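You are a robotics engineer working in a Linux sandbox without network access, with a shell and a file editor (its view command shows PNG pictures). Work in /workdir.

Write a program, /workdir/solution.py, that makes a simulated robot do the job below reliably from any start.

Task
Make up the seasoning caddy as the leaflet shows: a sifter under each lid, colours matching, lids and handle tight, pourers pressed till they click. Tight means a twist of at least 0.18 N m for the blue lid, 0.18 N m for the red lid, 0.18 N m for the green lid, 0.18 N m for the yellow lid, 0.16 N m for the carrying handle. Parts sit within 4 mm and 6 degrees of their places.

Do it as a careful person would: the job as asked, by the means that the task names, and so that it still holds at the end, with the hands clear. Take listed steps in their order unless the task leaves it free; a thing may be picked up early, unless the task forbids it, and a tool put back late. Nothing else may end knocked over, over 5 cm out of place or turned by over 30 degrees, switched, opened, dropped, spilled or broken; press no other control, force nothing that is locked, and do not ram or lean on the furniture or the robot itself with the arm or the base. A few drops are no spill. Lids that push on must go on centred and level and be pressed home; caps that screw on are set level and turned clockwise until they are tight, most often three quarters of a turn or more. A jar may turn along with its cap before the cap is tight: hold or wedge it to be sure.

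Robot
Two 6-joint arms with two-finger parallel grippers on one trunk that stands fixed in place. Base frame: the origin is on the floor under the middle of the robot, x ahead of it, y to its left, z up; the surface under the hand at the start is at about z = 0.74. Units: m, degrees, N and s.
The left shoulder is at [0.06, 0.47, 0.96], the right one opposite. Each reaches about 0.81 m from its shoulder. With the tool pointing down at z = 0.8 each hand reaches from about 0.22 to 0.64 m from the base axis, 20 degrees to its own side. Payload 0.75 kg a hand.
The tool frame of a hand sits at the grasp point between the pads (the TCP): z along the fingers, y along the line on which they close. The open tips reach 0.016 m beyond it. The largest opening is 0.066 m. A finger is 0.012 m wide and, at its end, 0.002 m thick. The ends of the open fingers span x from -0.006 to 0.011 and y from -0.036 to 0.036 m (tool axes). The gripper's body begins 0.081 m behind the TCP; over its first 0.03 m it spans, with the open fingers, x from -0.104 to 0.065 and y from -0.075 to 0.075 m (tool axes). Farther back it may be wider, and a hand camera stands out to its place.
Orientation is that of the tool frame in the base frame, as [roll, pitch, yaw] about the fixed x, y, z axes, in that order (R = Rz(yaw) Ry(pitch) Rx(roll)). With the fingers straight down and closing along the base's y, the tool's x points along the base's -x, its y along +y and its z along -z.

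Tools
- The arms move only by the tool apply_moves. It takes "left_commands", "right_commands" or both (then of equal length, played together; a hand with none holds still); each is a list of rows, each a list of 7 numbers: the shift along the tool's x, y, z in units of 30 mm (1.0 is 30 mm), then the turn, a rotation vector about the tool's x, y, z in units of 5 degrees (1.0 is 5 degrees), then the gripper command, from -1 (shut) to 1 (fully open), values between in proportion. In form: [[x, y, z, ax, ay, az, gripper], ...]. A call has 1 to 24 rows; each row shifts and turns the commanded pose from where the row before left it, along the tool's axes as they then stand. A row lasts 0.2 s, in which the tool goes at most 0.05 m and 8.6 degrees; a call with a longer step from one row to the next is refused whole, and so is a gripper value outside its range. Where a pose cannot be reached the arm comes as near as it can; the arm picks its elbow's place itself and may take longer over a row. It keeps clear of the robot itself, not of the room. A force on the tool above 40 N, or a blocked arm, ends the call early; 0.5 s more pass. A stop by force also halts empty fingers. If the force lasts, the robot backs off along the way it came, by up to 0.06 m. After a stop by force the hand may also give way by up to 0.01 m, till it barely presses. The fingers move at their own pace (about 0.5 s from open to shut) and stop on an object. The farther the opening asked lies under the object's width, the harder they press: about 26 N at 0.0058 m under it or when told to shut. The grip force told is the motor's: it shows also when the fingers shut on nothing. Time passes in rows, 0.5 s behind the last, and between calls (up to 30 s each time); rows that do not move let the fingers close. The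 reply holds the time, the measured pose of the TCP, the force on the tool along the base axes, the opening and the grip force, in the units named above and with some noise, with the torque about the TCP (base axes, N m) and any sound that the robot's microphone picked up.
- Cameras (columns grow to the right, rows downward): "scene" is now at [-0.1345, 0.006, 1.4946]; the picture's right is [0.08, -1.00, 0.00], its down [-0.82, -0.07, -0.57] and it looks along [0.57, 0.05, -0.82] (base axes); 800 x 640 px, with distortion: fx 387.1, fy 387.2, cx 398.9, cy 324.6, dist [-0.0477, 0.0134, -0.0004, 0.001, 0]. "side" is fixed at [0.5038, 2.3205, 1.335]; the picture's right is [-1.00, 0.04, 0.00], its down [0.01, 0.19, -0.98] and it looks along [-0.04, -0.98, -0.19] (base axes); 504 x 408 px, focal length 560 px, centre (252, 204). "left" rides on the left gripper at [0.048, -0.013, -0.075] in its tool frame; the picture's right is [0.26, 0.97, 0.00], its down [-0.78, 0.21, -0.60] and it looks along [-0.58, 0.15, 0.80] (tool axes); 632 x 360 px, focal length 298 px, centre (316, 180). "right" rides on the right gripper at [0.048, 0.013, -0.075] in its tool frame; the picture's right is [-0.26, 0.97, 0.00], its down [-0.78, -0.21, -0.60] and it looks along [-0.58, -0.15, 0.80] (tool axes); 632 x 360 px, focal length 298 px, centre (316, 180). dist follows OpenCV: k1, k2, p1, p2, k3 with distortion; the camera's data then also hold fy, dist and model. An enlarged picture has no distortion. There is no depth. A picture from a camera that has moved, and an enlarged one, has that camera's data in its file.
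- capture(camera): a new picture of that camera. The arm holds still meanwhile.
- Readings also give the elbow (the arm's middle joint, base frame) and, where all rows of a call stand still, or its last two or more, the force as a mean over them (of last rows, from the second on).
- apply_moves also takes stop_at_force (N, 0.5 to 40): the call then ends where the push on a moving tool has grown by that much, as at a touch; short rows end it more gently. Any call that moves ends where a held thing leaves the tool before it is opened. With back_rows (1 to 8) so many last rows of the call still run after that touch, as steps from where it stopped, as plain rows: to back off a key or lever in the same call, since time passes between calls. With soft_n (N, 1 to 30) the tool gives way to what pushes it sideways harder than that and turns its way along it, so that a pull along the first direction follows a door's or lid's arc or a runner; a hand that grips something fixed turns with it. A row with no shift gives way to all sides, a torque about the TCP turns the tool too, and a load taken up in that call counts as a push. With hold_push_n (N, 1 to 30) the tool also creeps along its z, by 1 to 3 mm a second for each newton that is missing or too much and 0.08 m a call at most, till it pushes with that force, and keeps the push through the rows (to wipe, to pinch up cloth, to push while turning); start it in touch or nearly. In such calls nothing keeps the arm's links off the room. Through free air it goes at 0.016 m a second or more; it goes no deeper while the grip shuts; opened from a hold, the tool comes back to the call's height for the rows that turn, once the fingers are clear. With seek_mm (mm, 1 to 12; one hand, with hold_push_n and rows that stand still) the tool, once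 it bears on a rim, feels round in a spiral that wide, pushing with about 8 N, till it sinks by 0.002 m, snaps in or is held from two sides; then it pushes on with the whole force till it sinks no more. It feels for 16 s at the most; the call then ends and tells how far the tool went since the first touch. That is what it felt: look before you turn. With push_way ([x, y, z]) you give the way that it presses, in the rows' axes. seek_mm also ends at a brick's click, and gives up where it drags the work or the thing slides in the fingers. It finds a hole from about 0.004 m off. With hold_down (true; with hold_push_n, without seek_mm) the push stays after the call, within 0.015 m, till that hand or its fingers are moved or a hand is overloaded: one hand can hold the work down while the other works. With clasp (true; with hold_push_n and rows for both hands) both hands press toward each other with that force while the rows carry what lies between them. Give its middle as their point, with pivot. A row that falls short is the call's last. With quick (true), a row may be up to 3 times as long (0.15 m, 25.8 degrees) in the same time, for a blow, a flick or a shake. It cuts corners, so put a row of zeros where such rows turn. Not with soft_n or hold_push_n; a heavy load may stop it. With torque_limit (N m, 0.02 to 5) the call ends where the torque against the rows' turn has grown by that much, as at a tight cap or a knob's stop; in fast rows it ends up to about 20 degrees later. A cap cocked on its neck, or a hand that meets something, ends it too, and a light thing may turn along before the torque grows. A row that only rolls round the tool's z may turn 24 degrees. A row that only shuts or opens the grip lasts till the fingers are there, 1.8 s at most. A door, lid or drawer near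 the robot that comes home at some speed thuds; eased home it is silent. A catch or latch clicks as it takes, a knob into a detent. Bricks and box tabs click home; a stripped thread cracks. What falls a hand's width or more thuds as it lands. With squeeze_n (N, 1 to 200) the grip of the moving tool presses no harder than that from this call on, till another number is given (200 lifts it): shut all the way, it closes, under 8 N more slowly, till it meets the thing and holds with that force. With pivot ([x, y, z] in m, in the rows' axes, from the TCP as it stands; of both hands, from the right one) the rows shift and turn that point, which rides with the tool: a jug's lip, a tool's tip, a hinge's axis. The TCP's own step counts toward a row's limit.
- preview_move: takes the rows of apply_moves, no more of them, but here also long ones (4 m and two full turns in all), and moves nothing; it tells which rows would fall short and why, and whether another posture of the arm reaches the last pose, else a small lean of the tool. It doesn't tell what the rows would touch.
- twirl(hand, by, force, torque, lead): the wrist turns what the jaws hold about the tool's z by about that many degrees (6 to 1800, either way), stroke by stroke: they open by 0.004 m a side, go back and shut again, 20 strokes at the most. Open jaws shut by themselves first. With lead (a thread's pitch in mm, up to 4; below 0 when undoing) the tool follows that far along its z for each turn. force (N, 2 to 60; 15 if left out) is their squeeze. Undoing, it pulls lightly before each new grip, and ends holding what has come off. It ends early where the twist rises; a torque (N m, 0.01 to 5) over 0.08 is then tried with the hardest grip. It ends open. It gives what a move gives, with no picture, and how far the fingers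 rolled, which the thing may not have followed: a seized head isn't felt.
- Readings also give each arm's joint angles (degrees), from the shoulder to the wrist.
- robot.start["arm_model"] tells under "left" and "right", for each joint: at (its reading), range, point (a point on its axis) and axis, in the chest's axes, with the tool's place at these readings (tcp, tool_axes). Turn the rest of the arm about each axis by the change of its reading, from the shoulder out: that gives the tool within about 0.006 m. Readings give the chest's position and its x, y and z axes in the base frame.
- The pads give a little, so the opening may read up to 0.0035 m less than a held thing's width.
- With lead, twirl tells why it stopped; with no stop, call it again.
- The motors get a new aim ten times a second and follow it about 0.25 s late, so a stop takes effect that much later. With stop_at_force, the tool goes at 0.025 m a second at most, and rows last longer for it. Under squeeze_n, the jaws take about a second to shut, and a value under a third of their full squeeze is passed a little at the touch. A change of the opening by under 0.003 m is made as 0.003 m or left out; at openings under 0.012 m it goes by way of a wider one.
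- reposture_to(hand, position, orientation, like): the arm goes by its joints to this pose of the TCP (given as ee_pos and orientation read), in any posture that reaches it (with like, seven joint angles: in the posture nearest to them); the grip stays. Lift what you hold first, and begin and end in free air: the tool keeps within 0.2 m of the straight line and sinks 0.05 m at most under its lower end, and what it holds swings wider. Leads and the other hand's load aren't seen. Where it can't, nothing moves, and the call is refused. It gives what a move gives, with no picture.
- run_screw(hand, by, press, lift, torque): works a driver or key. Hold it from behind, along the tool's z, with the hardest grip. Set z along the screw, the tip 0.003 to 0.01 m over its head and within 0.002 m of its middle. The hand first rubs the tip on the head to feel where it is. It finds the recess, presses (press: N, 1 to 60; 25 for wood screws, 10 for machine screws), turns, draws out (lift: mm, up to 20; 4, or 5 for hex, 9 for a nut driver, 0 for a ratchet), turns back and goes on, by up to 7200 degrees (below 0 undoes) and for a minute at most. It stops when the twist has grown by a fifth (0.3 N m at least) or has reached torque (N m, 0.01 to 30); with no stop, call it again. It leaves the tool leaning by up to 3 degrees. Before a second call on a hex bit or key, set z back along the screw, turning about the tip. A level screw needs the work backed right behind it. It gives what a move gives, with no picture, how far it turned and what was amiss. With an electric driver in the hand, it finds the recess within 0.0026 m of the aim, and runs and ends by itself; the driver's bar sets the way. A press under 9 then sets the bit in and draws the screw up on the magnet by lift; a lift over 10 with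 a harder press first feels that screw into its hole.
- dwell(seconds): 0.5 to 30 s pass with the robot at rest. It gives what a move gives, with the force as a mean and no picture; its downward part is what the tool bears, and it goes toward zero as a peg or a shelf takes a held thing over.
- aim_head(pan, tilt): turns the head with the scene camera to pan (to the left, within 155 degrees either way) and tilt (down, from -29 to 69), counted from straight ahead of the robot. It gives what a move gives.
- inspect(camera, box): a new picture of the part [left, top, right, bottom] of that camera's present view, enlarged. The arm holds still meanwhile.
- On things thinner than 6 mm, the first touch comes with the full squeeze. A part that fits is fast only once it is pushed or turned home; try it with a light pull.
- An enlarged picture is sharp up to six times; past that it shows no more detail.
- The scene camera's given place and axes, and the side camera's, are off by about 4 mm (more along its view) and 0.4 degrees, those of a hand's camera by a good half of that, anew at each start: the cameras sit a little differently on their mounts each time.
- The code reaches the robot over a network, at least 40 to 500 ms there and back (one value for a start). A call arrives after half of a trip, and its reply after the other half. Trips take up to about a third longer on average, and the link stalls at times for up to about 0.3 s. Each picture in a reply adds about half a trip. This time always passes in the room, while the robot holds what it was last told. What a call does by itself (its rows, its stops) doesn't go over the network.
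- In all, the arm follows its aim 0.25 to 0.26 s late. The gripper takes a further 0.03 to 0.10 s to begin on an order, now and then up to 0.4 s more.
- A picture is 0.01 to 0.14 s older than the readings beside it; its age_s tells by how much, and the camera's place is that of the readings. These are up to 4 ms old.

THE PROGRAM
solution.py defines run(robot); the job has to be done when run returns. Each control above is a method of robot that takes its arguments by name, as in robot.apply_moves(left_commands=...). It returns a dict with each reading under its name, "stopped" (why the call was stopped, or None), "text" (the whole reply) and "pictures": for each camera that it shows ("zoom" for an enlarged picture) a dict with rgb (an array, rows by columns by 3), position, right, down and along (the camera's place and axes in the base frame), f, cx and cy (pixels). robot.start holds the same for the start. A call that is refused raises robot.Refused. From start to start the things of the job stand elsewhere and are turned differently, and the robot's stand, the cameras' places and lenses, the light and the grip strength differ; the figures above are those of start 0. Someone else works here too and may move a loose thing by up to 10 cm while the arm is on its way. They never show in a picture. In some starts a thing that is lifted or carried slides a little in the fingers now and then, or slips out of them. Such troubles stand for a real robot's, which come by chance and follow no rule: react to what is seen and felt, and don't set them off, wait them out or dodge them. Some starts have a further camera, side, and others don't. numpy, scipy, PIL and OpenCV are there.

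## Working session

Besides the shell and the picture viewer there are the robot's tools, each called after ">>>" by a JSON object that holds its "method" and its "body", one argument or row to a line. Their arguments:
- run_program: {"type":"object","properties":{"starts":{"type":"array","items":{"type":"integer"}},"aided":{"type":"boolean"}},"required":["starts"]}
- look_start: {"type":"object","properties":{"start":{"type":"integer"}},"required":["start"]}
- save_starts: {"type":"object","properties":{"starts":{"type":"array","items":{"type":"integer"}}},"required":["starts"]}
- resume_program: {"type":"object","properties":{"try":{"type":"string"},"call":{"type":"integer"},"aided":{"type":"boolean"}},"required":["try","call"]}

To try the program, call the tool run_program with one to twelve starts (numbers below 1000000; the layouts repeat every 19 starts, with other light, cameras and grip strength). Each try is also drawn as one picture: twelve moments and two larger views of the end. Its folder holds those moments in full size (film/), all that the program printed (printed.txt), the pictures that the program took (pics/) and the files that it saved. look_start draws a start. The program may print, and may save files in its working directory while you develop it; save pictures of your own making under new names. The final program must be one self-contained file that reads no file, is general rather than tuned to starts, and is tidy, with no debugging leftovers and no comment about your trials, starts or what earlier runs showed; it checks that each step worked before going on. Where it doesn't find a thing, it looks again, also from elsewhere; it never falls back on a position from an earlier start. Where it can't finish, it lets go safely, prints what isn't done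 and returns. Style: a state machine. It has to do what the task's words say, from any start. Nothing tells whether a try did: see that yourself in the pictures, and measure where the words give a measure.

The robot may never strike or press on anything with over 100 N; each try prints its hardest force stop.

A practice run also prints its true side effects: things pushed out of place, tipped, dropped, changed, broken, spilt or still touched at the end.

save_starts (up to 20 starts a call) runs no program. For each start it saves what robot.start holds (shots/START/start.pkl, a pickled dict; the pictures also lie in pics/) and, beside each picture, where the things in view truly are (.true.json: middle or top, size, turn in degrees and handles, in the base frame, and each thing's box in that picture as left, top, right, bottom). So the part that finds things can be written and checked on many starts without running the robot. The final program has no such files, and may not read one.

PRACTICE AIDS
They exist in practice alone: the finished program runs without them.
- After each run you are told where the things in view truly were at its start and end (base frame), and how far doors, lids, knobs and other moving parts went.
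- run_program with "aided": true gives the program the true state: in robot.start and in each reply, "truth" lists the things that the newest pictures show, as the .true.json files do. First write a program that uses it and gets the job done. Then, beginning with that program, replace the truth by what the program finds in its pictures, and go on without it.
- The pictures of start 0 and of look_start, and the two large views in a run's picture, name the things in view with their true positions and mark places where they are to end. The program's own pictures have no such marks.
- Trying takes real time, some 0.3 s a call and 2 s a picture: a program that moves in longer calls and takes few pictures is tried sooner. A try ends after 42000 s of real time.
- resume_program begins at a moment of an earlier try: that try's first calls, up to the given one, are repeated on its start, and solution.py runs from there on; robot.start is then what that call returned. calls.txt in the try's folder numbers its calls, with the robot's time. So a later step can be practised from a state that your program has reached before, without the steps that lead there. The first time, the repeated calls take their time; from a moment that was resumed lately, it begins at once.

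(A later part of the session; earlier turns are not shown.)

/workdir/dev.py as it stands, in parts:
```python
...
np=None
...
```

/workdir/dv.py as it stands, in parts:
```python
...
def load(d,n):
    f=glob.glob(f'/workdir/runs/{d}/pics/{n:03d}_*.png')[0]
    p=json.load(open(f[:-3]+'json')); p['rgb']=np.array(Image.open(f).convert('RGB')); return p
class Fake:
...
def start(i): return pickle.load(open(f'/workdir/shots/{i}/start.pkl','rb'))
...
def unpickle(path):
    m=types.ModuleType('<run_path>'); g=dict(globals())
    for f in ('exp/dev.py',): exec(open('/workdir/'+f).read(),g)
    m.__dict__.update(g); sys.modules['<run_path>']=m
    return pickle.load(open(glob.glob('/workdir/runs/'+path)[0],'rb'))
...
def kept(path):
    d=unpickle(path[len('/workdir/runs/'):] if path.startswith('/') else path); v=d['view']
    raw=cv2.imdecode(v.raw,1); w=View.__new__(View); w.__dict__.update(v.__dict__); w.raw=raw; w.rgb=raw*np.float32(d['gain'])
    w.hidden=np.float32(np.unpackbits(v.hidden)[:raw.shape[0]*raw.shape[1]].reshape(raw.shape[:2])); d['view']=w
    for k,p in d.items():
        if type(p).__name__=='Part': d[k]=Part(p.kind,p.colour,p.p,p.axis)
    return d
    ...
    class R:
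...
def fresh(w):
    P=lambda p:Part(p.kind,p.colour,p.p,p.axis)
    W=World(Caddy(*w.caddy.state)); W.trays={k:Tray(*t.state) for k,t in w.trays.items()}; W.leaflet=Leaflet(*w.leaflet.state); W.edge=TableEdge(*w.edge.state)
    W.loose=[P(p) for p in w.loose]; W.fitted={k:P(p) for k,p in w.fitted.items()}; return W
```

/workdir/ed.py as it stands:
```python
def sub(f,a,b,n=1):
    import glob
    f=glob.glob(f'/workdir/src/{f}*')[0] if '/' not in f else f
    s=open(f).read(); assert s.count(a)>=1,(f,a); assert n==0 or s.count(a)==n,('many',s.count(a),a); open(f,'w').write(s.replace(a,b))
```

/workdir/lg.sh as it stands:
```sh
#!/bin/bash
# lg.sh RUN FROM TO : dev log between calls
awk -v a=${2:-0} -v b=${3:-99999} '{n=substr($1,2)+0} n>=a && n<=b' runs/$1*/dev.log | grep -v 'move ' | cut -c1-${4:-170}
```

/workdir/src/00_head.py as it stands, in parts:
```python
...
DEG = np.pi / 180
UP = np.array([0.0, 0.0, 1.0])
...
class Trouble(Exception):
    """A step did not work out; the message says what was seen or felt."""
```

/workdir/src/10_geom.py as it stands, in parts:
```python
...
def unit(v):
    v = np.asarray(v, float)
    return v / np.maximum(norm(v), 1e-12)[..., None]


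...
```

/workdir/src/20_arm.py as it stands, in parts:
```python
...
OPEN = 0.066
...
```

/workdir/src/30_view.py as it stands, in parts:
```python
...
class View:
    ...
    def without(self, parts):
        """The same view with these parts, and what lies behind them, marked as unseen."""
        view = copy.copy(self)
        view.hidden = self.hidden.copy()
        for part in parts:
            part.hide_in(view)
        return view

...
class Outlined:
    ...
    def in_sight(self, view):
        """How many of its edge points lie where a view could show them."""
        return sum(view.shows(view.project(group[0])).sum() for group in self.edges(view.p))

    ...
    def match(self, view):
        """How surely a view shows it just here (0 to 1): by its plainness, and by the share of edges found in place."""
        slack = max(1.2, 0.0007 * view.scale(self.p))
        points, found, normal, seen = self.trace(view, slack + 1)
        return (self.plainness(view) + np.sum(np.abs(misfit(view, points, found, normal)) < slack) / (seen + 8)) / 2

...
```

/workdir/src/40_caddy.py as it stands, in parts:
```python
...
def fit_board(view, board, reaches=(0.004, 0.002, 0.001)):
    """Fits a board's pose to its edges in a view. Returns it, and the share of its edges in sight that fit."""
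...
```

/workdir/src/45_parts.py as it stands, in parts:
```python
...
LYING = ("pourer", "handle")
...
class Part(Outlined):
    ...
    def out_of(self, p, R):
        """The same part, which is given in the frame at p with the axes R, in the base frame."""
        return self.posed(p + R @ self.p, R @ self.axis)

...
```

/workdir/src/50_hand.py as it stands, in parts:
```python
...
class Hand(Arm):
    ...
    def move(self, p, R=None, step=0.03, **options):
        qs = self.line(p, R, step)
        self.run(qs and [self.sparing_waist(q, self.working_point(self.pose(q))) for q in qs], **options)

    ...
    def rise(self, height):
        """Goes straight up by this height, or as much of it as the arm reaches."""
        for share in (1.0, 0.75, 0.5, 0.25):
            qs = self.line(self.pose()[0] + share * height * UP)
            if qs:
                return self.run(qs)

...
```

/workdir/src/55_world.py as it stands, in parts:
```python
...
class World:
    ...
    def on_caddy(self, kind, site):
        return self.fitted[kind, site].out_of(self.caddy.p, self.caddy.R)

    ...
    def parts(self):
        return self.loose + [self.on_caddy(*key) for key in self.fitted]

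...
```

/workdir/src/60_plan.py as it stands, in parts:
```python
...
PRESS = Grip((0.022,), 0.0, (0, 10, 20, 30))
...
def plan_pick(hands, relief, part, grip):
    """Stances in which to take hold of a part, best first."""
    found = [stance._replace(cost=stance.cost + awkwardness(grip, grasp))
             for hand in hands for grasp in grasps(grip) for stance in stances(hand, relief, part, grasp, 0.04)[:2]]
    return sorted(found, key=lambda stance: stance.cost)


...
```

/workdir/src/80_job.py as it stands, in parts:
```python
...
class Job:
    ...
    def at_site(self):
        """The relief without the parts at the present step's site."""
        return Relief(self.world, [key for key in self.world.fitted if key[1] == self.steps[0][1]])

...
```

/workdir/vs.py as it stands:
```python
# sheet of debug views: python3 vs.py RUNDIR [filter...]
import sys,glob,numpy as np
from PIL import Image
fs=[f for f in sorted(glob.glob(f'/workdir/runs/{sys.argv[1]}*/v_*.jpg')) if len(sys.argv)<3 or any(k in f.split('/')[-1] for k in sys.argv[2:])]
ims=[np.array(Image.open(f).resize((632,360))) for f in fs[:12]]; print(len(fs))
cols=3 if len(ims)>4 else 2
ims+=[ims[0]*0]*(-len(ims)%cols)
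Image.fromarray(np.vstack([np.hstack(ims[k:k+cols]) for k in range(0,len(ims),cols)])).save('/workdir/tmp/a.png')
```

```bash
cd /workdir && python3 - <<'E'
from ed import sub
sub('20','''        self.opening = OPEN
        self.play =''','''        self.opening = OPEN
        self.heard_click = False
        self.play =''')
sub('20','''        self.reply = reply
''','''        self.heard_click |= "snap" in reply["text"]
''')
sub('80','''PRESS_PUSHES = (0, 6, 12, 16, 20, 24, 27, 30, 32)''','''PRESS_PUSHES = (0, 6, 12, 16, 19, 22, 24, 26, 28, 30, 32)''')
sub('80','''        part, site = self.steps[0]
        options = plan_pick(self.hands, self.at_site(), self.world.on_caddy(part.kind, site), PRESS)''','''        if any(hand.heard_click for hand in self.hands):
            return self.step_done
        part, site = self.steps[0]
        options = plan_pick(self.hands, self.at_site(), self.world.on_caddy(part.kind, site), PRESS)''')
sub('80','''            clicked = "snap" in hand.reply["text"]
            if clicked:
                break
        hand.move(p + 0.01 * UP, R, free=False)
        hand.rise(0.025)
        if not clicked:
            raise Trouble("it does not click")''','''            if hand.heard_click:
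                break
        hand.move(p + 0.01 * UP, R, free=False)
        hand.rise(0.025)
        if not hand.heard_click:
            raise Trouble("it does not click")''')
sub('80','''            hand.mishaps.clear()
''','''            hand.mishaps, hand.heard_click = [], False
''')
sub('50','''        spread = np.array([0.004, 0.003, 4 * DEG] if last.kind in LYING else [0.004, 0.0012, 2 * DEG])
''','''        spread = np.array([0.004, 0.003, 4 * DEG] if last.kind in LYING else [0.004, 0.0012, 2 * DEG])
        lean = R * [DEG, spread[2] - DEG, DEG]
''')
sub('50','''R * [0.0015, 0.0007, 0.0015], R * DEG, (0.002''','''R * [0.0015, 0.0007, 0.0015], lean, (0.002''')
E
grep -n "\.reply" src/*.py exp/*.py; python3 -c "
import pickle; s=pickle.load(open('shots/0/start.pkl','rb')); print(s.keys()); print('snap' in s.get('text',''))"
grep -h REL runs/046_*/dev.log | awk '{k=$(NF-3); a[k]=a[k]" "$(NF-1)"/"$NF} END{for(k in a) print k":"a[k]}' | cut -c1-700; grep TROUBLE runs/046_start{45,61,44}/dev.log | cut -c1-170 | head
```

```text
exp/e10.py:13:        print(F,ang,'q6 %.1f lag %.2f'%(a.q[5]/DEG,(a.aim-a.q)[5]/DEG),'T',a.torque[2],'F',a.force,((a.carried().p-foot)*1e3).round(1),y[:4],'rel',wrap((y[2]-y[1])*DEG)//DEG,st or '',a.reply.get('sound') or '')
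exp/e10.py:14:    print(a.reply.keys())
exp/e11.py:19:        print(k,'q6 %.1f lag %.2f'%(a.q[5]/DEG,lag),'T',np.round(T,2),'Fz',Fz,((a.pose()[0]-p)*1e3).round(1),y,'rel',wrap((y[2]-y[1])*DEG)//DEG,(st or '')[:30],a.reply.get('sound') or '')
exp/e12.py:4:def heard(a): return [l for l in a.reply['text'].split('\n') if not l.startswith(('left','right','t:','chest','head','truth'))]
exp/e13.py:4:def heard(a): return [l for l in a.reply['text'].split('\n') if not l.startswith(('left','right','t:','chest','head','truth'))]
exp/e14.py:4:def heard(a): return [l for l in a.reply['text'].split('\n') if not l.startswith(('left','right','t:','chest','head','truth'))]
exp/e15.py:4:def heard(a): return [l for l in a.reply['text'].split('\n') if not l.startswith(('left','right','t:','chest','head','truth'))]
exp/e15.py:25:    print(a.reply['text'][-400:])
exp/e23.py:10:    log('    stroke end F',h.force,'T',h.torque,'roll %.2f'%(h.torque@h.pose()[1][:,2]),'w %.1f'%(h.width*1e3),h.reply['stopped']); _ease0(h)
exp/e24.py:12:        R=h.pose()[1]; log(tag,'az %.1f'%(bearing(R[:,1])/DEG),'F',h.force,'T',h.torque,'roll %.2f'%(h.torque@R[:,2]),'w %.1f'%(h.width*1e3),(h.reply['stopped'] or '')[:40],tr(job) if t else '')
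exp/e24.py:21:    print(h.reply['text'])
exp/prim.py:25:        print('  want %.1f'%(dz*1e3),'foot',((c.p-foot)*1e3).round(1),'axis',(c.axis[:2]/DEG).round(1),'F',a.force,st or '',a.reply.get('sound') or '')
dict_keys(['stopped', 'text', 't', 'left_ee_pos', 'left_orientation', 'left_force', 'left_ft_torque', 'left_grip_width', 'left_grip_force', 'left_joint angles', 'left_elbow', 'right_ee_pos', 'right_orientation', 'right_force', 'right_ft_torque', 'right_grip_width', 'right_grip_force', 'right_joint angles', 'right_elbow', 'chest position', 'chest axes', 'head pan, tilt', 'pictures', 'arm_model'])
False
jar: 1.3/0.5 0.7/1.3 1.1/0.9 1.8/0.8 0.9/1.5 1.1/0.7 0.7/1.5 0.3/1.3 1.1/1.2 1.3/0.9 -0.2/0.3 -0.5/0.4 0.7/1.0 0.9/1.1 1.3/1.1 1.6/0.6 -1.7/-1.0 -0.8/-0.3 -1.2/-0.6 -1.0/-1.1 -0.1/-0.8 -0.0/-0.8 -0.1/-1.3 -0.1/-0.5 2.1/0.0 2.3/0.1 1.0/-0.4 1.9/0.6 0.6/0.1 0.4/0.5 0.5/-0.3 0.2/-1.0
lid: -0.1/0.2 -0.1/-0.8 -0.5/-0.2 -0.0/0.2 0.3/0.6 -0.3/0.4 -0.0/1.2 -0.3/1.1 0.3/-0.3 0.6/-0.3 0.7/0.4 0.6/0.1 0.9/0.1 0.2/-0.0 -0.3/0.2 0.1/-0.2 0.1/0.6 0.1/0.8 0.6/0.5 0.2/-0.1 0.5/-0.7 0.2/-0.4 0.1/0.0 0.2/-0.3 0.0/-0.1 1.1/-0.4 0.6/0.4 -0.0/-0.3 -1.4/1.0 -0.8/0.5 0.7/0.4 0.3/0.1
cruet: 2.3/1.1 2.3/0.9 2.9/-0.4 3.2/-0.1 3.1/-0.4 2.6/-0.1 1.1/1.3 1.1/1.4 2.4/0.2 2.5/0.1 1.0/0.4 1.6/0.3 1.4/-0.8 1.9/-1.0 2.1/-1.2 2.7/-1.0 1.8/-0.2 1.5/-0.2 2.2/-0.6 1.6/-0.3
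holder: 0.3/-0.5 0.3/-0.4 0.3/-1.3 0.2/-1.7 0.0/-0.0 0.5/-0.6
sifter: -0.0/0.7 -0.1/1.2 0.1/0.1 0.3/-0.7 -0.3/0.4 0.9/0.3 -0.5/-0.6 -1.2/-0.4 -0.7/-0.2 -0.1/-0.0 -0.5/-0.5 -0.3/-1.0 0.1/-0.0 -0.3/-0.7 0.4/1.4 -0.8/1.2 -0.2/-0.2 -0.1/0.3 0.1/-0.1 0.2/-0.0 -0.4/0.2 -0.2/-0.5 0.5/0.3 -0.6/-0.1 -0.7/1.6 -0.0/0.9 -0.7/0.2 -0.0/0.0 -0.6/0.6 -0.5/0.8 -0.2/0.1 1.0/0.5 -0.3/0.7
runs/046_start45/dev.log:[115 243s] TROUBLE fetch green jar the left camera does not see it where it was
runs/046_start61/dev.log:[260 491s] TROUBLE place sifter on the yellow jar the right hand cannot reach its seat
runs/046_start44/dev.log:[105 245s] TROUBLE fetch blue jar the left hand was stopped: stopped in row 2 (left hand): the held thing left the tool; the commanded pose is no
runs/046_start44/dev.log:[971 1842s] TROUBLE place black pourer it does not go into its seat
runs/046_start44/dev.log:[1057 1987s] TROUBLE press orange pourer the left hand was stopped: stopped in row 1 (left hand): the force on the tool passed its limit at 40 N 
runs/046_start44/dev.log:[1081 2026s] TROUBLE press orange pourer the left hand was stopped: stopped in row 1 (left hand): the force on the tool passed its limit at 40 N 
runs/046_start44/dev.log:[1105 2062s] TROUBLE press orange pourer the left hand was stopped: stopped in row 1 (left hand): the force on the tool passed its limit at 40 N 
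runs/046_start44/dev.log:[1134 2108s] TROUBLE press orange pourer the left hand was stopped: stopped in row 1 (left hand): the force on the tool passed its limit at 43 N 
runs/046_start44/dev.log:[1160 2144s] TROUBLE press orange pourer the left hand was stopped: stopped in row 1 (left hand): the force on the tool passed its limit at 41 N 
runs/046_start44/dev.log:[1185 2184s] TROUBLE press orange pourer the left hand was stopped: stopped in row 1 (left hand): the force on the tool passed its limit at 42 N 
```

```bash
cd /workdir && grep -h -E "(refind|load|seated) (black|orange) cruet|REL cruet" runs/046_start{45,51,44}/dev.log | cut -c1-175; ./lg.sh 046_start45 100 135 190;  ./lg.sh 046_start44 98 135 190; ./lg.sh 046_start61 245 285 190
```

```text
[772 1501s]   refind black cruet [ 0.08  0.88 -0.06] turn 0 plain 0.87 TRUE-est [ 1.4 -1.  -0. ] tilt 0/0
[779 1512s]   load black cruet shift [0.04 0.2  1.31] axis [ 0.28 -0.43 -0.1 ] clar 0.76 w 42.9 ang 20 TRUE-est [-1.6  1.1  0.6] tilt 0/0 True
[779 1512s]        REL cruet l 1.1 1.3
[781 1514s]   load black cruet shift [0.01 0.14 0.29] axis [-0.06 -0.16  0.02] clar 0.76 w 42.9 ang 20 TRUE-est [-1.5  1.1  0.7] tilt 1/1 True
[781 1514s]        REL cruet l 1.1 1.4
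[786 1518s]   load black cruet shift [ 0.04 -0.06 -0.15] axis [-0.02  0.04  0.01] clar 0.82 w 42.9 ang 20 TRUE-est [-1.6  1.1  0.4] tilt 0/0 True
[790 1522s]   seated black cruet l20 [0.31 1.57 0.36] [-0.43  0.15] plain 0.87 TRUE-est [-1.8  0.4 -0.4] tilt 0/0
[797 1543s]   refind orange cruet [-0.14  1.26  0.01] turn 0 plain 0.78 TRUE-est [ 2.1 -0.9 -0.1] tilt 0/0
[806 1556s]   load orange cruet shift [-0.21 -0.43  0.65] axis [ 0.33  0.16 -0.12] clar 0.69 w 42.9 ang 20 TRUE-est [-1.4 -0.7  0.1] tilt 0/0 True
[806 1556s]        REL cruet l 2.4 0.2
[808 1557s]   load orange cruet shift [-0.02 -0.    0.02] axis [ 0.02  0.   -0.01] clar 0.69 w 42.9 ang 20 TRUE-est [-1.4 -0.9  0.8] tilt 0/0 True
[808 1557s]        REL cruet l 2.5 0.1
[812 1561s]   load orange cruet shift [ 0.12  0.04 -0.04] axis [-0.11 -0.07  0.04] clar 0.69 w 42.9 ang 20 TRUE-est [-1.4 -0.9  0.3] tilt 1/1 True
[816 1565s]   seated orange cruet l20 [-0.43  1.04 -0.93] [ 0.02 -0.23] plain 0.67 TRUE-est [-1.3 -1.6  0.9] tilt 0/0
[748 1342s]   refind black cruet [ 0.9   2.85 -0.04] turn 0 plain 0.81 TRUE-est [-4.2  1.7  0. ] tilt 0/0
[755 1352s]   load black cruet shift [-0.06  0.43 -0.06] axis [ 0.33 -0.15 -0.12] clar 0.79 w 42.2 ang 20 TRUE-est [-4.8  1.7  1.1] tilt 0/0 True
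[755 1352s]        REL cruet l 1.0 0.4
[757 1352s]   load black cruet shift [-0.04 -0.05 -0.18] axis [ 0.08  0.07 -0.03] clar 0.79 w 42.2 ang 20 TRUE-est [-4.6  1.2  1.4] tilt 1/0 True
[757 1352s]        REL cruet l 1.6 0.3
[762 1357s]   load black cruet shift [-0.04  0.18 -0.01] axis [ 0.09 -0.33 -0.03] clar 0.83 w 42.2 ang 20 TRUE-est [-4.6  1.1  0.7] tilt 1/0 True
[766 1360s]   seated black cruet l20 [ 0.12 -0.06 -1.42] [-0.11  0.36] plain 0.87 TRUE-est [-4.6  1.7  1.4] tilt 0/0
[773 1381s]   refind orange cruet [ 0.55  3.19 -0.  ] turn 0 plain 0.83 TRUE-est [-4.1  1.8 -0. ] tilt 0/0
[781 1390s]   load orange cruet shift [ 0.1   1.11 -0.58] axis [ 0.14 -0.59 -0.05] clar 0.79 w 42.8 ang 20 TRUE-est [-5.   2.   0.6] tilt 1/0 True
[781 1390s]        REL cruet l 1.4 -0.8
[783 1392s]   load orange cruet shift [-0.02  0.08 -0.19] axis [ 0.07 -0.09 -0.02] clar 0.79 w 42.8 ang 20 TRUE-est [-4.7  1.5  0.5] tilt 1/0 True
[783 1392s]        REL cruet l 1.9 -1.0
[790 1397s]   load orange cruet shift [ 5.09 -0.1  -2.25] axis [-4.81  0.12  1.96] clar 0.79 w 42.8 ang 20 TRUE-est [-4.9  2.   0.6] tilt 4/4 False
[793 1400s]   load orange cruet shift [-0.14 -0.09 -0.16] axis [ 0.19  0.06 -0.09] clar 0.77 w 42.8 ang 20 TRUE-est [-4.7  1.2  1.1] tilt 1/1 True
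[793 1400s]        REL cruet l 2.1 -1.2
[795 1401s]   load orange cruet shift [-0.02  0.04 -0.15] axis [ 0.04 -0.06 -0.02] clar 0.79 w 42.8 ang 20 TRUE-est [-4.2  1.   0.3] tilt 1/1 True
[795 1401s]        REL cruet l 2.7 -1.0
[801 1406s]   load orange cruet shift [ 2.79 -0.13 -0.67] axis [-2.85  0.19  1.39] clar 0.77 w 42.8 ang 20 TRUE-est [-4.6  1.8  1.3] tilt 3/3 True
[805 1410s]   seated orange cruet l20 [-1.37  1.19 -1.97] [ 0.23 -0.18] plain 0.85 TRUE-est [-4.8  2.1  2. ] tilt 0/0
[840 1672s]   refind black cruet [ 0.7   1.46 -0.03] turn 0 plain 0.85 TRUE-est [-0.7 -5.  -0.1] tilt 0/0
[847 1683s]   load black cruet shift [-0.33 -0.25  0.53] axis [ 0.41 -0.19 -0.15] clar 0.74 w 42.6 ang 20 TRUE-est [-0.6 -6.3 -0.5] tilt 0/0 True
[847 1683s]        REL cruet l 2.3 1.1
[849 1684s]   load black cruet shift [-0.07  0.01 -0.37] axis [ 0.15 -0.08 -0.05] clar 0.74 w 42.6 ang 20 TRUE-est [-0.6 -6.4 -0.4] tilt 0/1 True
[849 1684s]        REL cruet l 2.3 0.9
[852 1688s]   load black cruet shift [0.14 0.04 0.2 ] axis [-0.16 -0.01  0.06] clar 0.81 w 42.6 ang 20 TRUE-est [-1.4 -6.5 -0.6] tilt 1/1 True
[856 1693s]   seated black cruet l20 [ 0.15  0.28 -0.45] [-0.23 -0.01] plain 0.83 TRUE-est [-1.4 -6.2  0.5] tilt 0/0
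[863 1712s]   refind orange cruet [ 0.04  1.18 -0.03] turn 0 plain 0.80 TRUE-est [-0.4 -4.5 -0.1] tilt 0/0
[871 1724s]   load orange cruet shift [-0.57  0.21  3.93] axis [ 0.83 -0.85 -0.28] clar 0.70 w 42.3 ang 20 TRUE-est [-0.8 -6.  -0.4] tilt 1/1 True
[871 1724s]        REL cruet l 2.9 -0.4
[873 1726s]   load orange cruet shift [-0.    0.26  0.55] axis [-0.09 -0.28  0.04] clar 0.71 w 42.3 ang 20 TRUE-est [-0.4 -5.9 -0.7] tilt 1/1 True
[873 1726s]        REL cruet l 3.2 -0.1
[881 1733s]   load orange cruet shift [ 3.34 -0.06 -1.79] axis [-2.76  0.01  1.03] clar 0.71 w 42.3 ang 20 TRUE-est [-1.  -5.8 -0.1] tilt 2/2 True
[884 1736s]   load orange cruet shift [0.25 0.07 0.37] axis [-0.36 -0.02  0.15] clar 0.69 w 42.3 ang 20 TRUE-est [-0.6 -6.1  0. ] tilt 1/1 True
[884 1736s]        REL cruet l 3.1 -0.4
[886 1737s]   load orange cruet shift [0.07 0.04 0.36] axis [-0.14  0.02  0.06] clar 0.68 w 42.3 ang 20 TRUE-est [-0.9 -5.6  0.3] tilt 1/0 True
[886 1737s]        REL cruet l 2.6 -0.1
[891 1742s]   load orange cruet shift [ 3.42  0.05 -1.84] axis [-3.04 -0.04  1.36] clar 0.67 w 42.3 ang 20 TRUE-est [-1.2 -5.7  0.6] tilt 4/3 True
[895 1747s]   seated orange cruet l20 [-1.55  2.28 -3.06] [ 0.31 -0.61] plain 0.76 TRUE-est [-2.1 -4.6  3.1] tilt 0/1
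[101 214s]   load red jar shift [-0.02 -0.11 -0.36] axis [ 0.15  0.08 -0.05] clar 0.76 w 44.8 ang 20 TRUE-est [-3.6  1.5  0.7] tilt 0/0 True
[101 214s]        REL jar l -0.5 0.4
[104 216s]   load red jar shift [-0.   -0.02 -0.42] axis [ 0.13 -0.04 -0.05] clar 0.78 w 44.8 ang 20 TRUE-est [-4.2  1.2  0.2] tilt 0/1 True
[108 220s]   seated red jar l20 [ 0.59 -0.93  0.18] [0.33 0.29] plain 0.81 TRUE-est [-4.5  0.8 -0.2] tilt 0/0
[113 230s]   caddy scene True [-0.06 -0.19 -0.02] [435.8   78.64  -3.34]
[113 230s] checkpoint fetch green jar
[115 243s]   refind green jar NONE
[115 243s] TROUBLE fetch green jar the left camera does not see it where it was
[115 243s] checkpoint recover green jar
[116 244s]     ease Fz 3.1 twists []
[125 254s]   caddy scene True [ 0.01  0.   -0.  ] [435.8   78.64  -3.34]
[125 254s] checkpoint fetch green jar
[127 267s]   refind green jar [-0.47  0.04 -0.06] turn 0 plain 0.91 TRUE-est [-1.2 -0.3  0.1] tilt 0/0
[132 273s] checkpoint place green jar
[134 276s]   load green jar shift [ 0.09 -0.13  0.58] axis [ 0.16  0.13 -0.06] clar 0.87 w 44.8 ang 20 TRUE-est [-3.2  1.   0.3] tilt 0/0 True
[134 276s]        REL jar l 0.7 1.0
[99 237s]   refind blue jar [-0.02  0.02 -0.06] turn 0 plain 0.90 TRUE-est [-2.5 -4.9  0.1] tilt 0/0
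[105 245s] TEXT ['stopped in row 2 (left hand): the held thing left the tool; the commanded pose is now the measured one']
[105 245s] TROUBLE fetch blue jar the left hand was stopped: stopped in row 2 (left hand): the held thing left the tool; the commanded pose is now the measured one
[105 245s] checkpoint recover blue jar
[106 246s]     ease Fz 0.3 twists []
[115 257s]   caddy scene True [0.   0.02 0.01] [432.82  82.22  -0.78]
[115 257s] checkpoint fetch blue jar
[117 271s]   refind blue jar [-0.06  0.34 -0.07] turn 0 plain 0.87 TRUE-est [-2.3 -5.3  0.1] tilt 0/0
[125 281s] checkpoint place blue jar
[127 285s]   load blue jar shift [-0.18  0.03  0.14] axis [ 0.41 -0.23 -0.15] clar 0.86 w 45.0 ang 20 TRUE-est [-1.9 -5.7 -0.3] tilt 0/0 True
[127 285s]        REL jar l 1.3 0.5
[129 286s]   load blue jar shift [-0.03 -0.04  0.21] axis [-0.03  0.03  0.01] clar 0.86 w 45.0 ang 20 TRUE-est [-1.4 -4.8  0.1] tilt 1/1 True
[129 286s]        REL jar l 0.7 1.3
[132 289s]   load blue jar shift [-0.01 -0.03 -0.1 ] axis [ 0.04  0.03 -0.02] clar 0.86 w 45.0 ang 20 TRUE-est [-1.6 -5.1 -0.3] tilt 0/1 True
[246 463s]   seated sifter r20 [-0.81 -0.81 -0.04] [0.   0.31] plain 1.00 TRUE-est [-5.1 -7.   0. ] tilt 0/0
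[251 473s]   caddy scene True [-0.3   0.03 -0.01] [393.62  78.42 354.19]
[251 473s] checkpoint fetch sifter on the yellow jar
[253 480s]   refind sifter [-0.02 -0.57  0.39] turn 0 plain 0.90 TRUE-est [-8.7 -6.6 -0.4] tilt 0/0
[258 486s] checkpoint place sifter on the yellow jar
[260 491s]   load sifter shift [ 1.83 -0.21  4.83] axis [ 0.88  0.3  -0.31] clar 0.90 w 36.0 ang 20 TRUE-est [-5.4 -8.1  1.4] tilt 1/1 False
[260 491s]       stack moved [ 0.3 -0.1] REL sifter r -0.2 0.1
[260 491s] TROUBLE place sifter on the yellow jar the right hand cannot reach its seat
[260 491s] checkpoint recover sifter on the yellow jar
[261 493s]     ease Fz -0.5 twists []
[275 514s]   caddy scene True [ 0.24  0.47 -0.11] [393.61  78.4  354.19]
[275 514s] checkpoint fetch sifter on the yellow jar
[277 521s]   refind sifter [-0.45 -0.53 -0.07] turn 0 plain 0.89 TRUE-est [-9.4 -9.   0.1] tilt 0/0
[282 527s] checkpoint place sifter on the yellow jar
[284 532s]   load sifter shift [-1.27 -0.25  0.63] axis [ 0.16  0.36 -0.09] clar 0.84 w 36.4 ang 30 TRUE-est [-4.6 -7.5  0.4] tilt 1/1 True
[284 532s]       stack moved [0. 0.] REL sifter r 1.0 0.5
```

```bash
cd /workdir && ./lg.sh 046_start44 858 900 150 | cut -c1-150; sed -n 1,60p src/40_caddy.py; python3 vs.py 046_start44 0873 0881 0895 0849
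```

```text
[861 1701s]   caddy scene True [ 0.01  0.01 -0.05] [433.56  83.46  -1.35]
[861 1701s] checkpoint fetch orange cruet
[863 1712s]   refind orange cruet [ 0.04  1.18 -0.03] turn 0 plain 0.80 TRUE-est [-0.4 -4.5 -0.1] tilt 0/0
[869 1720s] checkpoint place orange cruet
[871 1724s]   load orange cruet shift [-0.57  0.21  3.93] axis [ 0.83 -0.85 -0.28] clar 0.70 w 42.3 ang 20 TRUE-est [-0.8 -6.  -0.4] tilt 1/1 True
[871 1724s]        REL cruet l 2.9 -0.4
[873 1726s]   load orange cruet shift [-0.    0.26  0.55] axis [-0.09 -0.28  0.04] clar 0.71 w 42.3 ang 20 TRUE-est [-0.4 -5.9 -0.7] tilt 1/1 True
[873 1726s]        REL cruet l 3.2 -0.1
[879 1732s]     ease Fz 19.1 twists []
[881 1733s]   load orange cruet shift [ 3.34 -0.06 -1.79] axis [-2.76  0.01  1.03] clar 0.71 w 42.3 ang 20 TRUE-est [-1.  -5.8 -0.1] tilt 2/2 True
[884 1736s]   load orange cruet shift [0.25 0.07 0.37] axis [-0.36 -0.02  0.15] clar 0.69 w 42.3 ang 20 TRUE-est [-0.6 -6.1  0. ] tilt 1/1 True
[884 1736s]        REL cruet l 3.1 -0.4
[886 1737s]   load orange cruet shift [0.07 0.04 0.36] axis [-0.14  0.02  0.06] clar 0.68 w 42.3 ang 20 TRUE-est [-0.9 -5.6  0.3] tilt 1/0 True
[886 1737s]        REL cruet l 2.6 -0.1
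[889 1742s]     ease Fz 10.3 twists []
[891 1742s]   load orange cruet shift [ 3.42  0.05 -1.84] axis [-3.04 -0.04  1.36] clar 0.67 w 42.3 ang 20 TRUE-est [-1.2 -5.7  0.6] tilt 4/3 True
[895 1747s]   seated orange cruet l20 [-1.55  2.28 -3.06] [ 0.31 -0.61] plain 0.76 TRUE-est [-2.1 -4.6  3.1] tilt 0/1
[900 1756s]   caddy scene True [-0.19  0.11  0.09] [433.37  83.57  -1.27]
[900 1756s] checkpoint fetch black pourer


# ---------------------------------------------------------------- the caddy and its surroundings

TOP = 0.765
WELL_DEPTH = 0.013
WELLS = {"blue": (-0.108, -0.038, 0.0242), "red": (-0.036, -0.038, 0.0242), "green": (0.036, -0.038, 0.0242),
         "yellow": (0.108, -0.038, 0.0242), "black": (-0.108, 0.038, 0.0232), "orange": (0.108, 0.038, 0.0232),
         "steel": (0.05, 0.04, 0.0162)}
SITES = {name: well[:2] for name, well in WELLS.items()} | {"stud": (-0.012, 0.030)}
TRAY_FLOOR, RIM = 0.744, 0.003
LEAFLET_SLOPE = rot_y(30 * DEG) @ UP


def straight_edge(start, end, inward, step):
    """Points along an edge short of its ends, each with the way inward and the way along."""
    start, end = np.array(start, float), np.array(end, float)
    shares = np.linspace(0, 1, int(norm(end - start) / step) + 1)[1:-1]
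    return [(start + s * (end - start), inward, unit(end - start)) for s in shares]


def rectangle_edges(half, step):
    corners = np.array([[1, 1, 0], [-1, 1, 0], [-1, -1, 0], [1, -1, 0]]) * [*half, 0]
    return [row for a, b in zip(corners, np.roll(corners, -1, 0)) for row in straight_edge(a, b, unit(-a - b), step)]


class Board(Outlined):
    """A flat-sided thing on the table: its place, at its own height LEVEL, and its turn."""

    def __init__(self, x, y, yaw):
        self.state = np.array([x, y, yaw], float)
        self.p, self.yaw, self.R = np.array([x, y, self.LEVEL]), yaw, rot_z(yaw)

    def at(self, x, y, z=0.0):
        return self.p + self.R @ [x, y, z]

    def place(self, points):
        return self.p + points @ self.R.T

    def local(self, points):
        return (points - self.p) @ self.R

    def shifted(self, shift):
        return type(self)(*(self.p + shift)[:2], self.yaw)

    def outside(self, points):
        """How far points lie outside its rectangle, seen from above."""
        return np.max(np.abs(self.local(points)[..., :2]) - self.HALF, -1)

    def edges(self, eye):
        points, inward, along = np.array(self.EDGES).transpose(1, 0, 2) @ self.R.T
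        return [(self.p + points, inward, along, self.COLOUR)]


class Caddy(Board):
    LEVEL, HALF, COLOUR = TOP, np.array([0.15, 0.075]), "bamboo"
    EDGES = rectangle_edges(HALF, 0.005) + [(r * out + [x, y, 0], out, np.cross(out, UP)) for x, y, r in WELLS.values()
                                            for out in heading(np.arange(0, 360, 10) * DEG)]

    def site(self, name, height=0.0):
4
```

View /workdir/tmp/a.png

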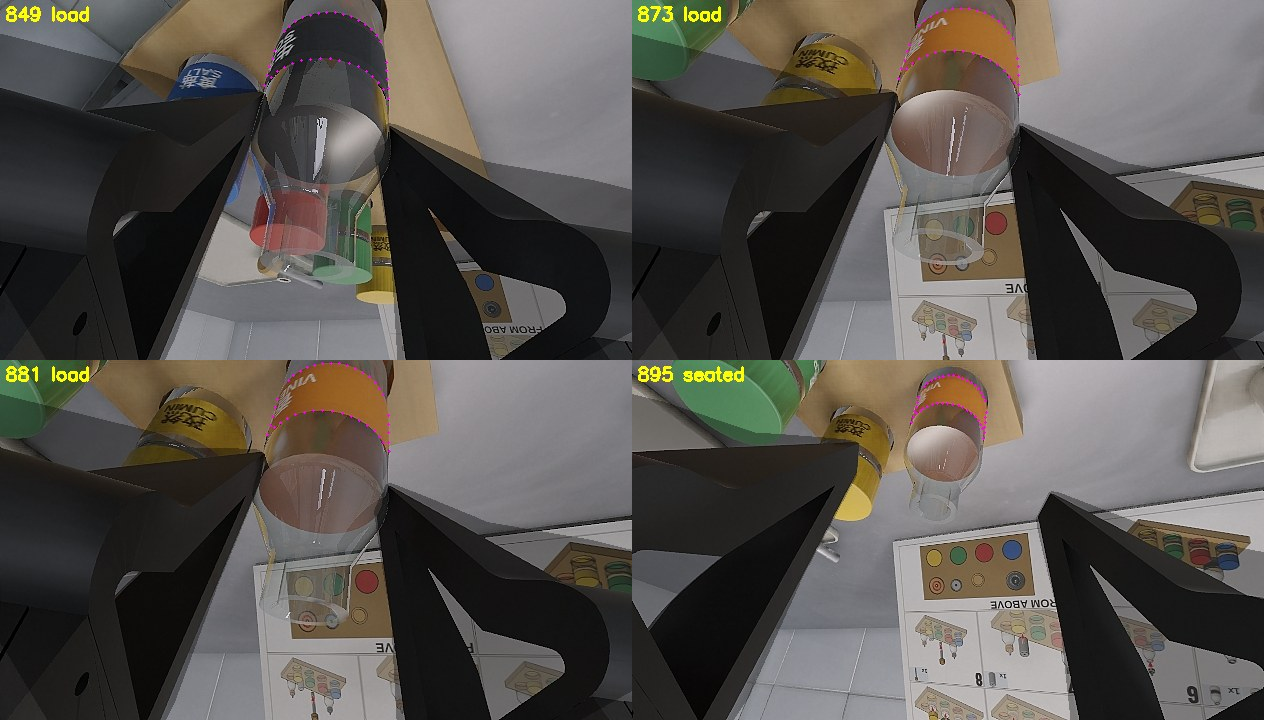

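```bash
cd /workdir && sed -n 60,139p src/40_caddy.py | grep -n "def fit_board" -A22; cat > t54.py <<'E'
from dv import *
import re
for run in sorted(glob.glob('runs/046_*')):
    cks=sorted(int(f.split('_')[-1][:-4]) for f in glob.glob(run+'/ck_*.pkl')); seen=set()
    for l in open(run+'/dev.log'):
        m=re.match(r'\[(\d+) .*REL (cruet|jar|holder) (\w) (\S+) (\S+)',l)
        if not m: continue
        n=int(m[1]); ck=max(c for c in cks if c<n)
        if ck in seen: continue
        seen.add(ck)
        job=unpickle(f'{run[5:]}/ck_{ck}.pkl'); w=fresh(job.world); d=kept(f'{run[5:]}/k_%04d_load.pkl'%n); v=d['view']; p,R=d['pose']
        load=d['held'].out_of(p,R); site=job.steps[0][1]; clear=v.without([*w.parts(),load]); cnt=w.caddy.in_sight(clear)
        c,share=fit_board(clear,w.caddy,(0.004,0.002,0.001)); e=(c.site(site)-w.caddy.site(site))*1e3; y=unit(R[:,1]*[1,1,0])
        print(run[-2:],n,m[2],site,'REL',m[4],m[5],'edges',cnt,'share %.2f'%share,'refit shift %.1f %.1f'%(e@np.cross(y,UP),e@y))
E
python3 t54.py
```

```text
53:def fit_board(view, board, reaches=(0.004, 0.002, 0.001)):
54-    """Fits a board's pose to its edges in a view. Returns it, and the share of its edges in sight that fit."""
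55-    for reach in reaches:
56-        pixels = max(2.0, reach * view.scale(board.p))
57-        points, found, normal, seen = board.trace(view, pixels)
58-        local, start, kind = board.local(points), board.state, type(board)
59-
60-        def residual(x):
61-            return misfit(view, kind(*x).place(local), found, normal), (x - start) / [0.01, 0.01, 0.1]
62-        board = kind(*gauss_newton(residual, start, 2, max(0.5, pixels / 5))[0])
63-    fitting = np.abs(residual(board.state)[0]) < max(1.2, 0.0012 * view.scale(board.p))
64-    return board, fitting.sum() / max(seen, len(board.EDGES) / 7)
65-
66-
67-def register(view, caddy, reaches=(0.008, 0.006, 0.004, 0.002, 0.001, 0.001)):
68-    """Moves a view's camera till it sees the caddy where that stands. Returns it, its edges and their share."""
69-    first = view
70-    x = np.zeros(6)
71-    for reach in reaches:
72-        pixels = max(2.0, reach * view.scale(caddy.p))
73-        points, found, normal, seen = caddy.trace(view, pixels)
74-
75-        def residual(x):
44 127 jar blue REL 1.3 0.5 edges 48 share 0.74 refit shift 0.5 0.1
44 150 jar red REL 1.1 0.9 edges 57 share 0.88 refit shift 0.2 0.2
44 174 jar green REL 0.9 1.5 edges 88 share 1.00 refit shift 0.2 0.3
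44 200 jar yellow REL 0.7 1.5 edges 47 share 0.72 refit shift -0.5 -0.0
44 847 cruet black REL 2.3 1.1 edges 38 share 0.56 refit shift -0.4 1.4
44 871 cruet orange REL 2.9 -0.4 edges 15 share 0.23 refit shift -0.4 0.3
45 76 jar blue REL 1.1 1.2 edges 60 share 0.92 refit shift 1.2 0.2
45 99 jar red REL -0.2 0.3 edges 51 share 0.82 refit shift 0.2 0.0
45 134 jar green REL 0.7 1.0 edges 79 share 1.00 refit shift -0.2 -0.1
45 161 jar yellow REL 1.3 1.1 edges 39 share 0.57 refit shift -0.7 -0.3
45 779 cruet black REL 1.1 1.3 edges 40 share 0.62 refit shift 0.6 -0.5
45 806 cruet orange REL 2.4 0.2 edges 19 share 0.26 refit shift -0.8 -0.3
45 913 holder steel REL 0.3 -0.5 edges 38 share 0.56 refit shift -0.7 -0.1
51 80 jar blue REL -1.7 -1.0 edges 53 share 0.79 refit shift -0.5 0.4
51 103 jar red REL -1.2 -0.6 edges 68 share 1.00 refit shift -0.7 0.5
51 126 jar green REL -0.1 -0.8 edges 92 share 1.00 refit shift -0.2 1.0
51 153 jar yellow REL -0.1 -1.3 edges 53 share 0.85 refit shift 0.2 1.2
51 755 cruet black REL 1.0 0.4 edges 42 share 0.67 refit shift -0.6 -0.7
51 781 cruet orange REL 1.4 -0.8 edges 17 share 0.29 refit shift 0.2 1.7
51 996 holder steel REL 0.3 -1.3 edges 31 share 0.51 refit shift -0.5 1.4
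61 78 jar blue REL 2.1 0.0 edges 71 share 0.99 refit shift 0.5 -0.1
61 102 jar red REL 1.0 -0.4 edges 91 share 1.00 refit shift 0.4 0.1
61 126 jar green REL 0.6 0.1 edges 101 share 1.00 refit shift 0.7 0.5
61 153 jar yellow REL 0.5 -0.3 edges 44 share 0.70 refit shift 0.3 -0.2
61 870 cruet black REL 1.8 -0.2 edges 102 share 1.00 refit shift 0.1 -0.5
61 895 cruet orange REL 2.2 -0.6 edges 17 share 0.28 refit shift 0.1 -0.1
61 1002 holder steel REL 0.0 -0.0 edges 43 share 0.61 refit shift -0.0 -0.1
```

```bash
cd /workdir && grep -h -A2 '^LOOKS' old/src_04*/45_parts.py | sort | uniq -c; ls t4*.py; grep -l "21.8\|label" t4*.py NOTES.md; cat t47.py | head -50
```

```text
      1     "cruet": [(None, profile((21.8, 26), (21.8, 51.8)))],
      2     "cruet": [(None, profile((22.2, 23.3), (22.2, 50.5)))],
      2     "jar": [(None, profile((23, 19.4), (23, 45.2)))],
      1     "jar": [(None, profile((23.2, 20), (23.2, 46.1)))],
      2 --
      3 LOOKS = {
t4.py
t40.py
t41.py
t42.py
t43.py
t44.py
t45.py
t46.py
t47.py
t48.py
t41.py
t42.py
from t46 import *
H=hands_of('045_start52')
w,_=world_of(14); w.caddy=Caddy(.455,.08,-6*DEG); w.loose=[p for p in w.loose if p.kind not in('jar','sifter','lid')]
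for p,s in ASSEMBLY[:12]: w.fit(w.seat(p,s,SEATS[p.kind].home),s)
rel=Relief(w,[k for k in w.fitted if k[1]=='yellow']); jar,lid=w.on_caddy('jar','yellow'),w.on_caddy('lid','yellow')
B=lambda s:round(bearing(s.R[:,2])/DEG)
HS={};TS={}
for h in H:
    for a in (50,57,64,71,78):
        S=stances(h,rel,jar,Grasp(.027,.007,a*DEG),.055,4*DEG); HS[h.name,a]=S; print('hold',h.name,a,[(B(s),round(s.cost)) for s in sorted(S,key=B)][::2])
    for a in (30,40,50,60):
        S=stances(h,rel,lid,Grasp(.016,.007,a*DEG),.025,5*DEG); TS[h.name,a]=S; print('turn',h.name,a,[(B(s),round(s.cost)) for s in sorted(S,key=B)][::2])
for ha in (64,71,78):
  for ta in (40,50,60):
    for hs in sorted(HS['right',ha],key=B)[::-1][:7:3]:
        print(ha,B(hs),ta,[(B(s),round(1e3*min(.05,gap_between(hs,s,.046,.054)))) for s in sorted(TS['left',ta],key=B)[:14:2]])
```

```bash
cd /workdir && cat t42.py | head -40; grep -h -E "(refind|seated) (black|orange) cruet" runs/045_*/dev.log | cut -c1-150
```

```text
from dv import *
import re
# z bias of held / seated jars and cruets against label radius
data=[]
for run in '045_start61,045_start50,045_start52,045_start66'.split(','):
    d=glob.glob(f'/workdir/runs/{run}*')[0]; L=open(d+'/dev.log').read().split('\n')
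    logs={int(l[1:].split()[0]):l for l in L if ('  load' in l or 'seated' in l or 'refind' in l) and ('jar' in l or 'cruet' in l) and 'TRUE' in l}
    for n,w,H,v in hand_views(run):
        if n not in logs: continue
        l=logs[n]; kind='jar' if 'jar' in l else 'cruet'; col=l.split(kind)[0].split()[-1]
        dz=float(re.search(r'TRUE-est \[([^\]]*)\]',l).group(1).split()[2])*1e-3
        if '  load' in l:
            k=kept(glob.glob(d+'/k_%04d_load.pkl'%n)[0]); H.held=k['held']; H.width=k['width']; H.grasp=k['grasp']; v=k['view']; H.q=H.solve(*k['pose'],H.q); H.see_load(v); p=H.carried(); data.append(('load',v,p,p.middle[2]+dz))
        elif 'seated' in l:
            follow_caddy(w,v); p=w.seat(Part(kind,col),col,0); data.append(('seated',v.without(w.before(p,v.p)),p,p.middle[2]))
        else:
            p=[q for q in w.loose if (q.kind,q.colour)==(kind,col)][0]; p=refind(w,v,p,.009); data.append(('refind',v.without(w.before(p,v.p)),p,TRAY_FLOOR+p.height/2))

from scipy.optimize import least_squares
for kind,x0 in (('jar',[23.3,19.4,45.2]),('cruet',[22.4,24.5,50.5])):
    x0=np.array(x0)
    for it in range(3):
        LOOKS[kind]=[(None,profile((x0[0],x0[1]),(x0[0],x0[2])))]; T=[]
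        for tag,v,p,z in data:
            if p.kind!=kind: continue
            f=p
            for _ in range(2): f,_s=fit_part([v],f,np.eye(3)*.004,np.diag([1,1,0])*DEG*.5,(0.002,0.001,0.001))
            t=f.trace(v,2); d=t[0]-f.p; h=d@f.axis; T.append((tag,v,f,z,t,unit(d-h[:,None]*f.axis),(h*1e3-x0[1])/(x0[2]-x0[1])))
        def res(x):
            out=[]
            for k,(tag,v,f,z,t,o,s) in enumerate(T):
                y=x[3+5*k:8+5*k]; R=rot([y[3]*DEG,y[4]*DEG,0]); loc=o*x[0]*1e-3+(x[1]+s*(x[2]-x[1]))[:,None]*1e-3*f.axis
                p=f.p+y[:3]*1e-3; ax=R@f.axis
                out+=[misfit(v,p+loc@R.T,t[1],t[2])/.3,[((p+ax*f.height/2)[2]-z)*1e3/(1 if tag=='refind' else .5)*2,*(ax[:2]/DEG*(1 if tag=='load' else 3))]]
            return np.concatenate(out)
        S=least_squares(res,np.r_[x0,np.zeros(5*len(T))],loss='soft_l1',max_nfev=8); x0=S.x[:3]
        print(kind,x0,{tag:(round(np.median([(f.middle[2]-z)*1e3 for g,v,f,z,*_ in T if g==tag]),2),round(np.mean([np.abs(misfit(v,*t[:3])).mean() for g,v,f,z,t,*_ in T if g==tag]),3)) for tag in('refind','load','seated')},flush=True)
[793 1648s]   refind black cruet [ 0.94  0.15 -0.04] turn 0 plain 0.83 TRUE-est [-1.9 -0.7  0.1] tilt 0/0
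[810 1672s]   seated black cruet l20 [ 0.38  0.1  -1.96] [-0.91  0.74] plain 0.82 TRUE-est [-2.3  0.5  2. ] tilt 0/1
[817 1696s]   refind orange cruet [ 0.92  0.12 -0.04] turn 0 plain 0.82 TRUE-est [-2.  -1.2  0.2] tilt 0/0
[833 1719s]   seated orange cruet l20 [0.58 0.65 0.13] [-1.2   0.04] plain 0.75 TRUE-est [-1.3 -0.6 -0.1] tilt 0/1
[904 1848s]   refind black cruet [-0.18  0.48 -0.07] turn 0 plain 0.82 TRUE-est [-4.3 -2.4  0.2] tilt 0/0
[922 1874s]   seated black cruet l20 [ 0.7   0.17 -0.56] [-1.06  1.08] plain 0.85 TRUE-est [-2.6 -3.1  0.6] tilt 0/2
[929 1897s]   refind orange cruet [-0.14  0.6  -0.06] turn 0 plain 0.82 TRUE-est [-4.6 -2.5  0.1] tilt 0/0
[946 1922s]   seated orange cruet l20 [-0.47  0.41 -0.13] [-0.86  0.3 ] plain 0.78 TRUE-est [-2.1 -2.5  0.1] tilt 0/1
[792 1626s]   refind black cruet [-0.27  0.09 -0.05] turn 0 plain 0.79 TRUE-est [3.  5.  0.1] tilt 0/0
[808 1648s]   seated black cruet l20 [ 0.24 -0.89  0.22] [-1.06  0.96] plain 0.80 TRUE-est [ 3.   4.8 -0.2] tilt 0/1
[815 1671s]   refind orange cruet [ 0.34 -0.01 -0.09] turn 0 plain 0.85 TRUE-est [2.5 5.1 0.2] tilt 0/0
[835 1696s]   seated orange cruet l20 [ 0.51 -1.11 -1.51] [-0.67  0.25] plain 0.87 TRUE-est [2.8 6.1 1.5] tilt 0/1
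```

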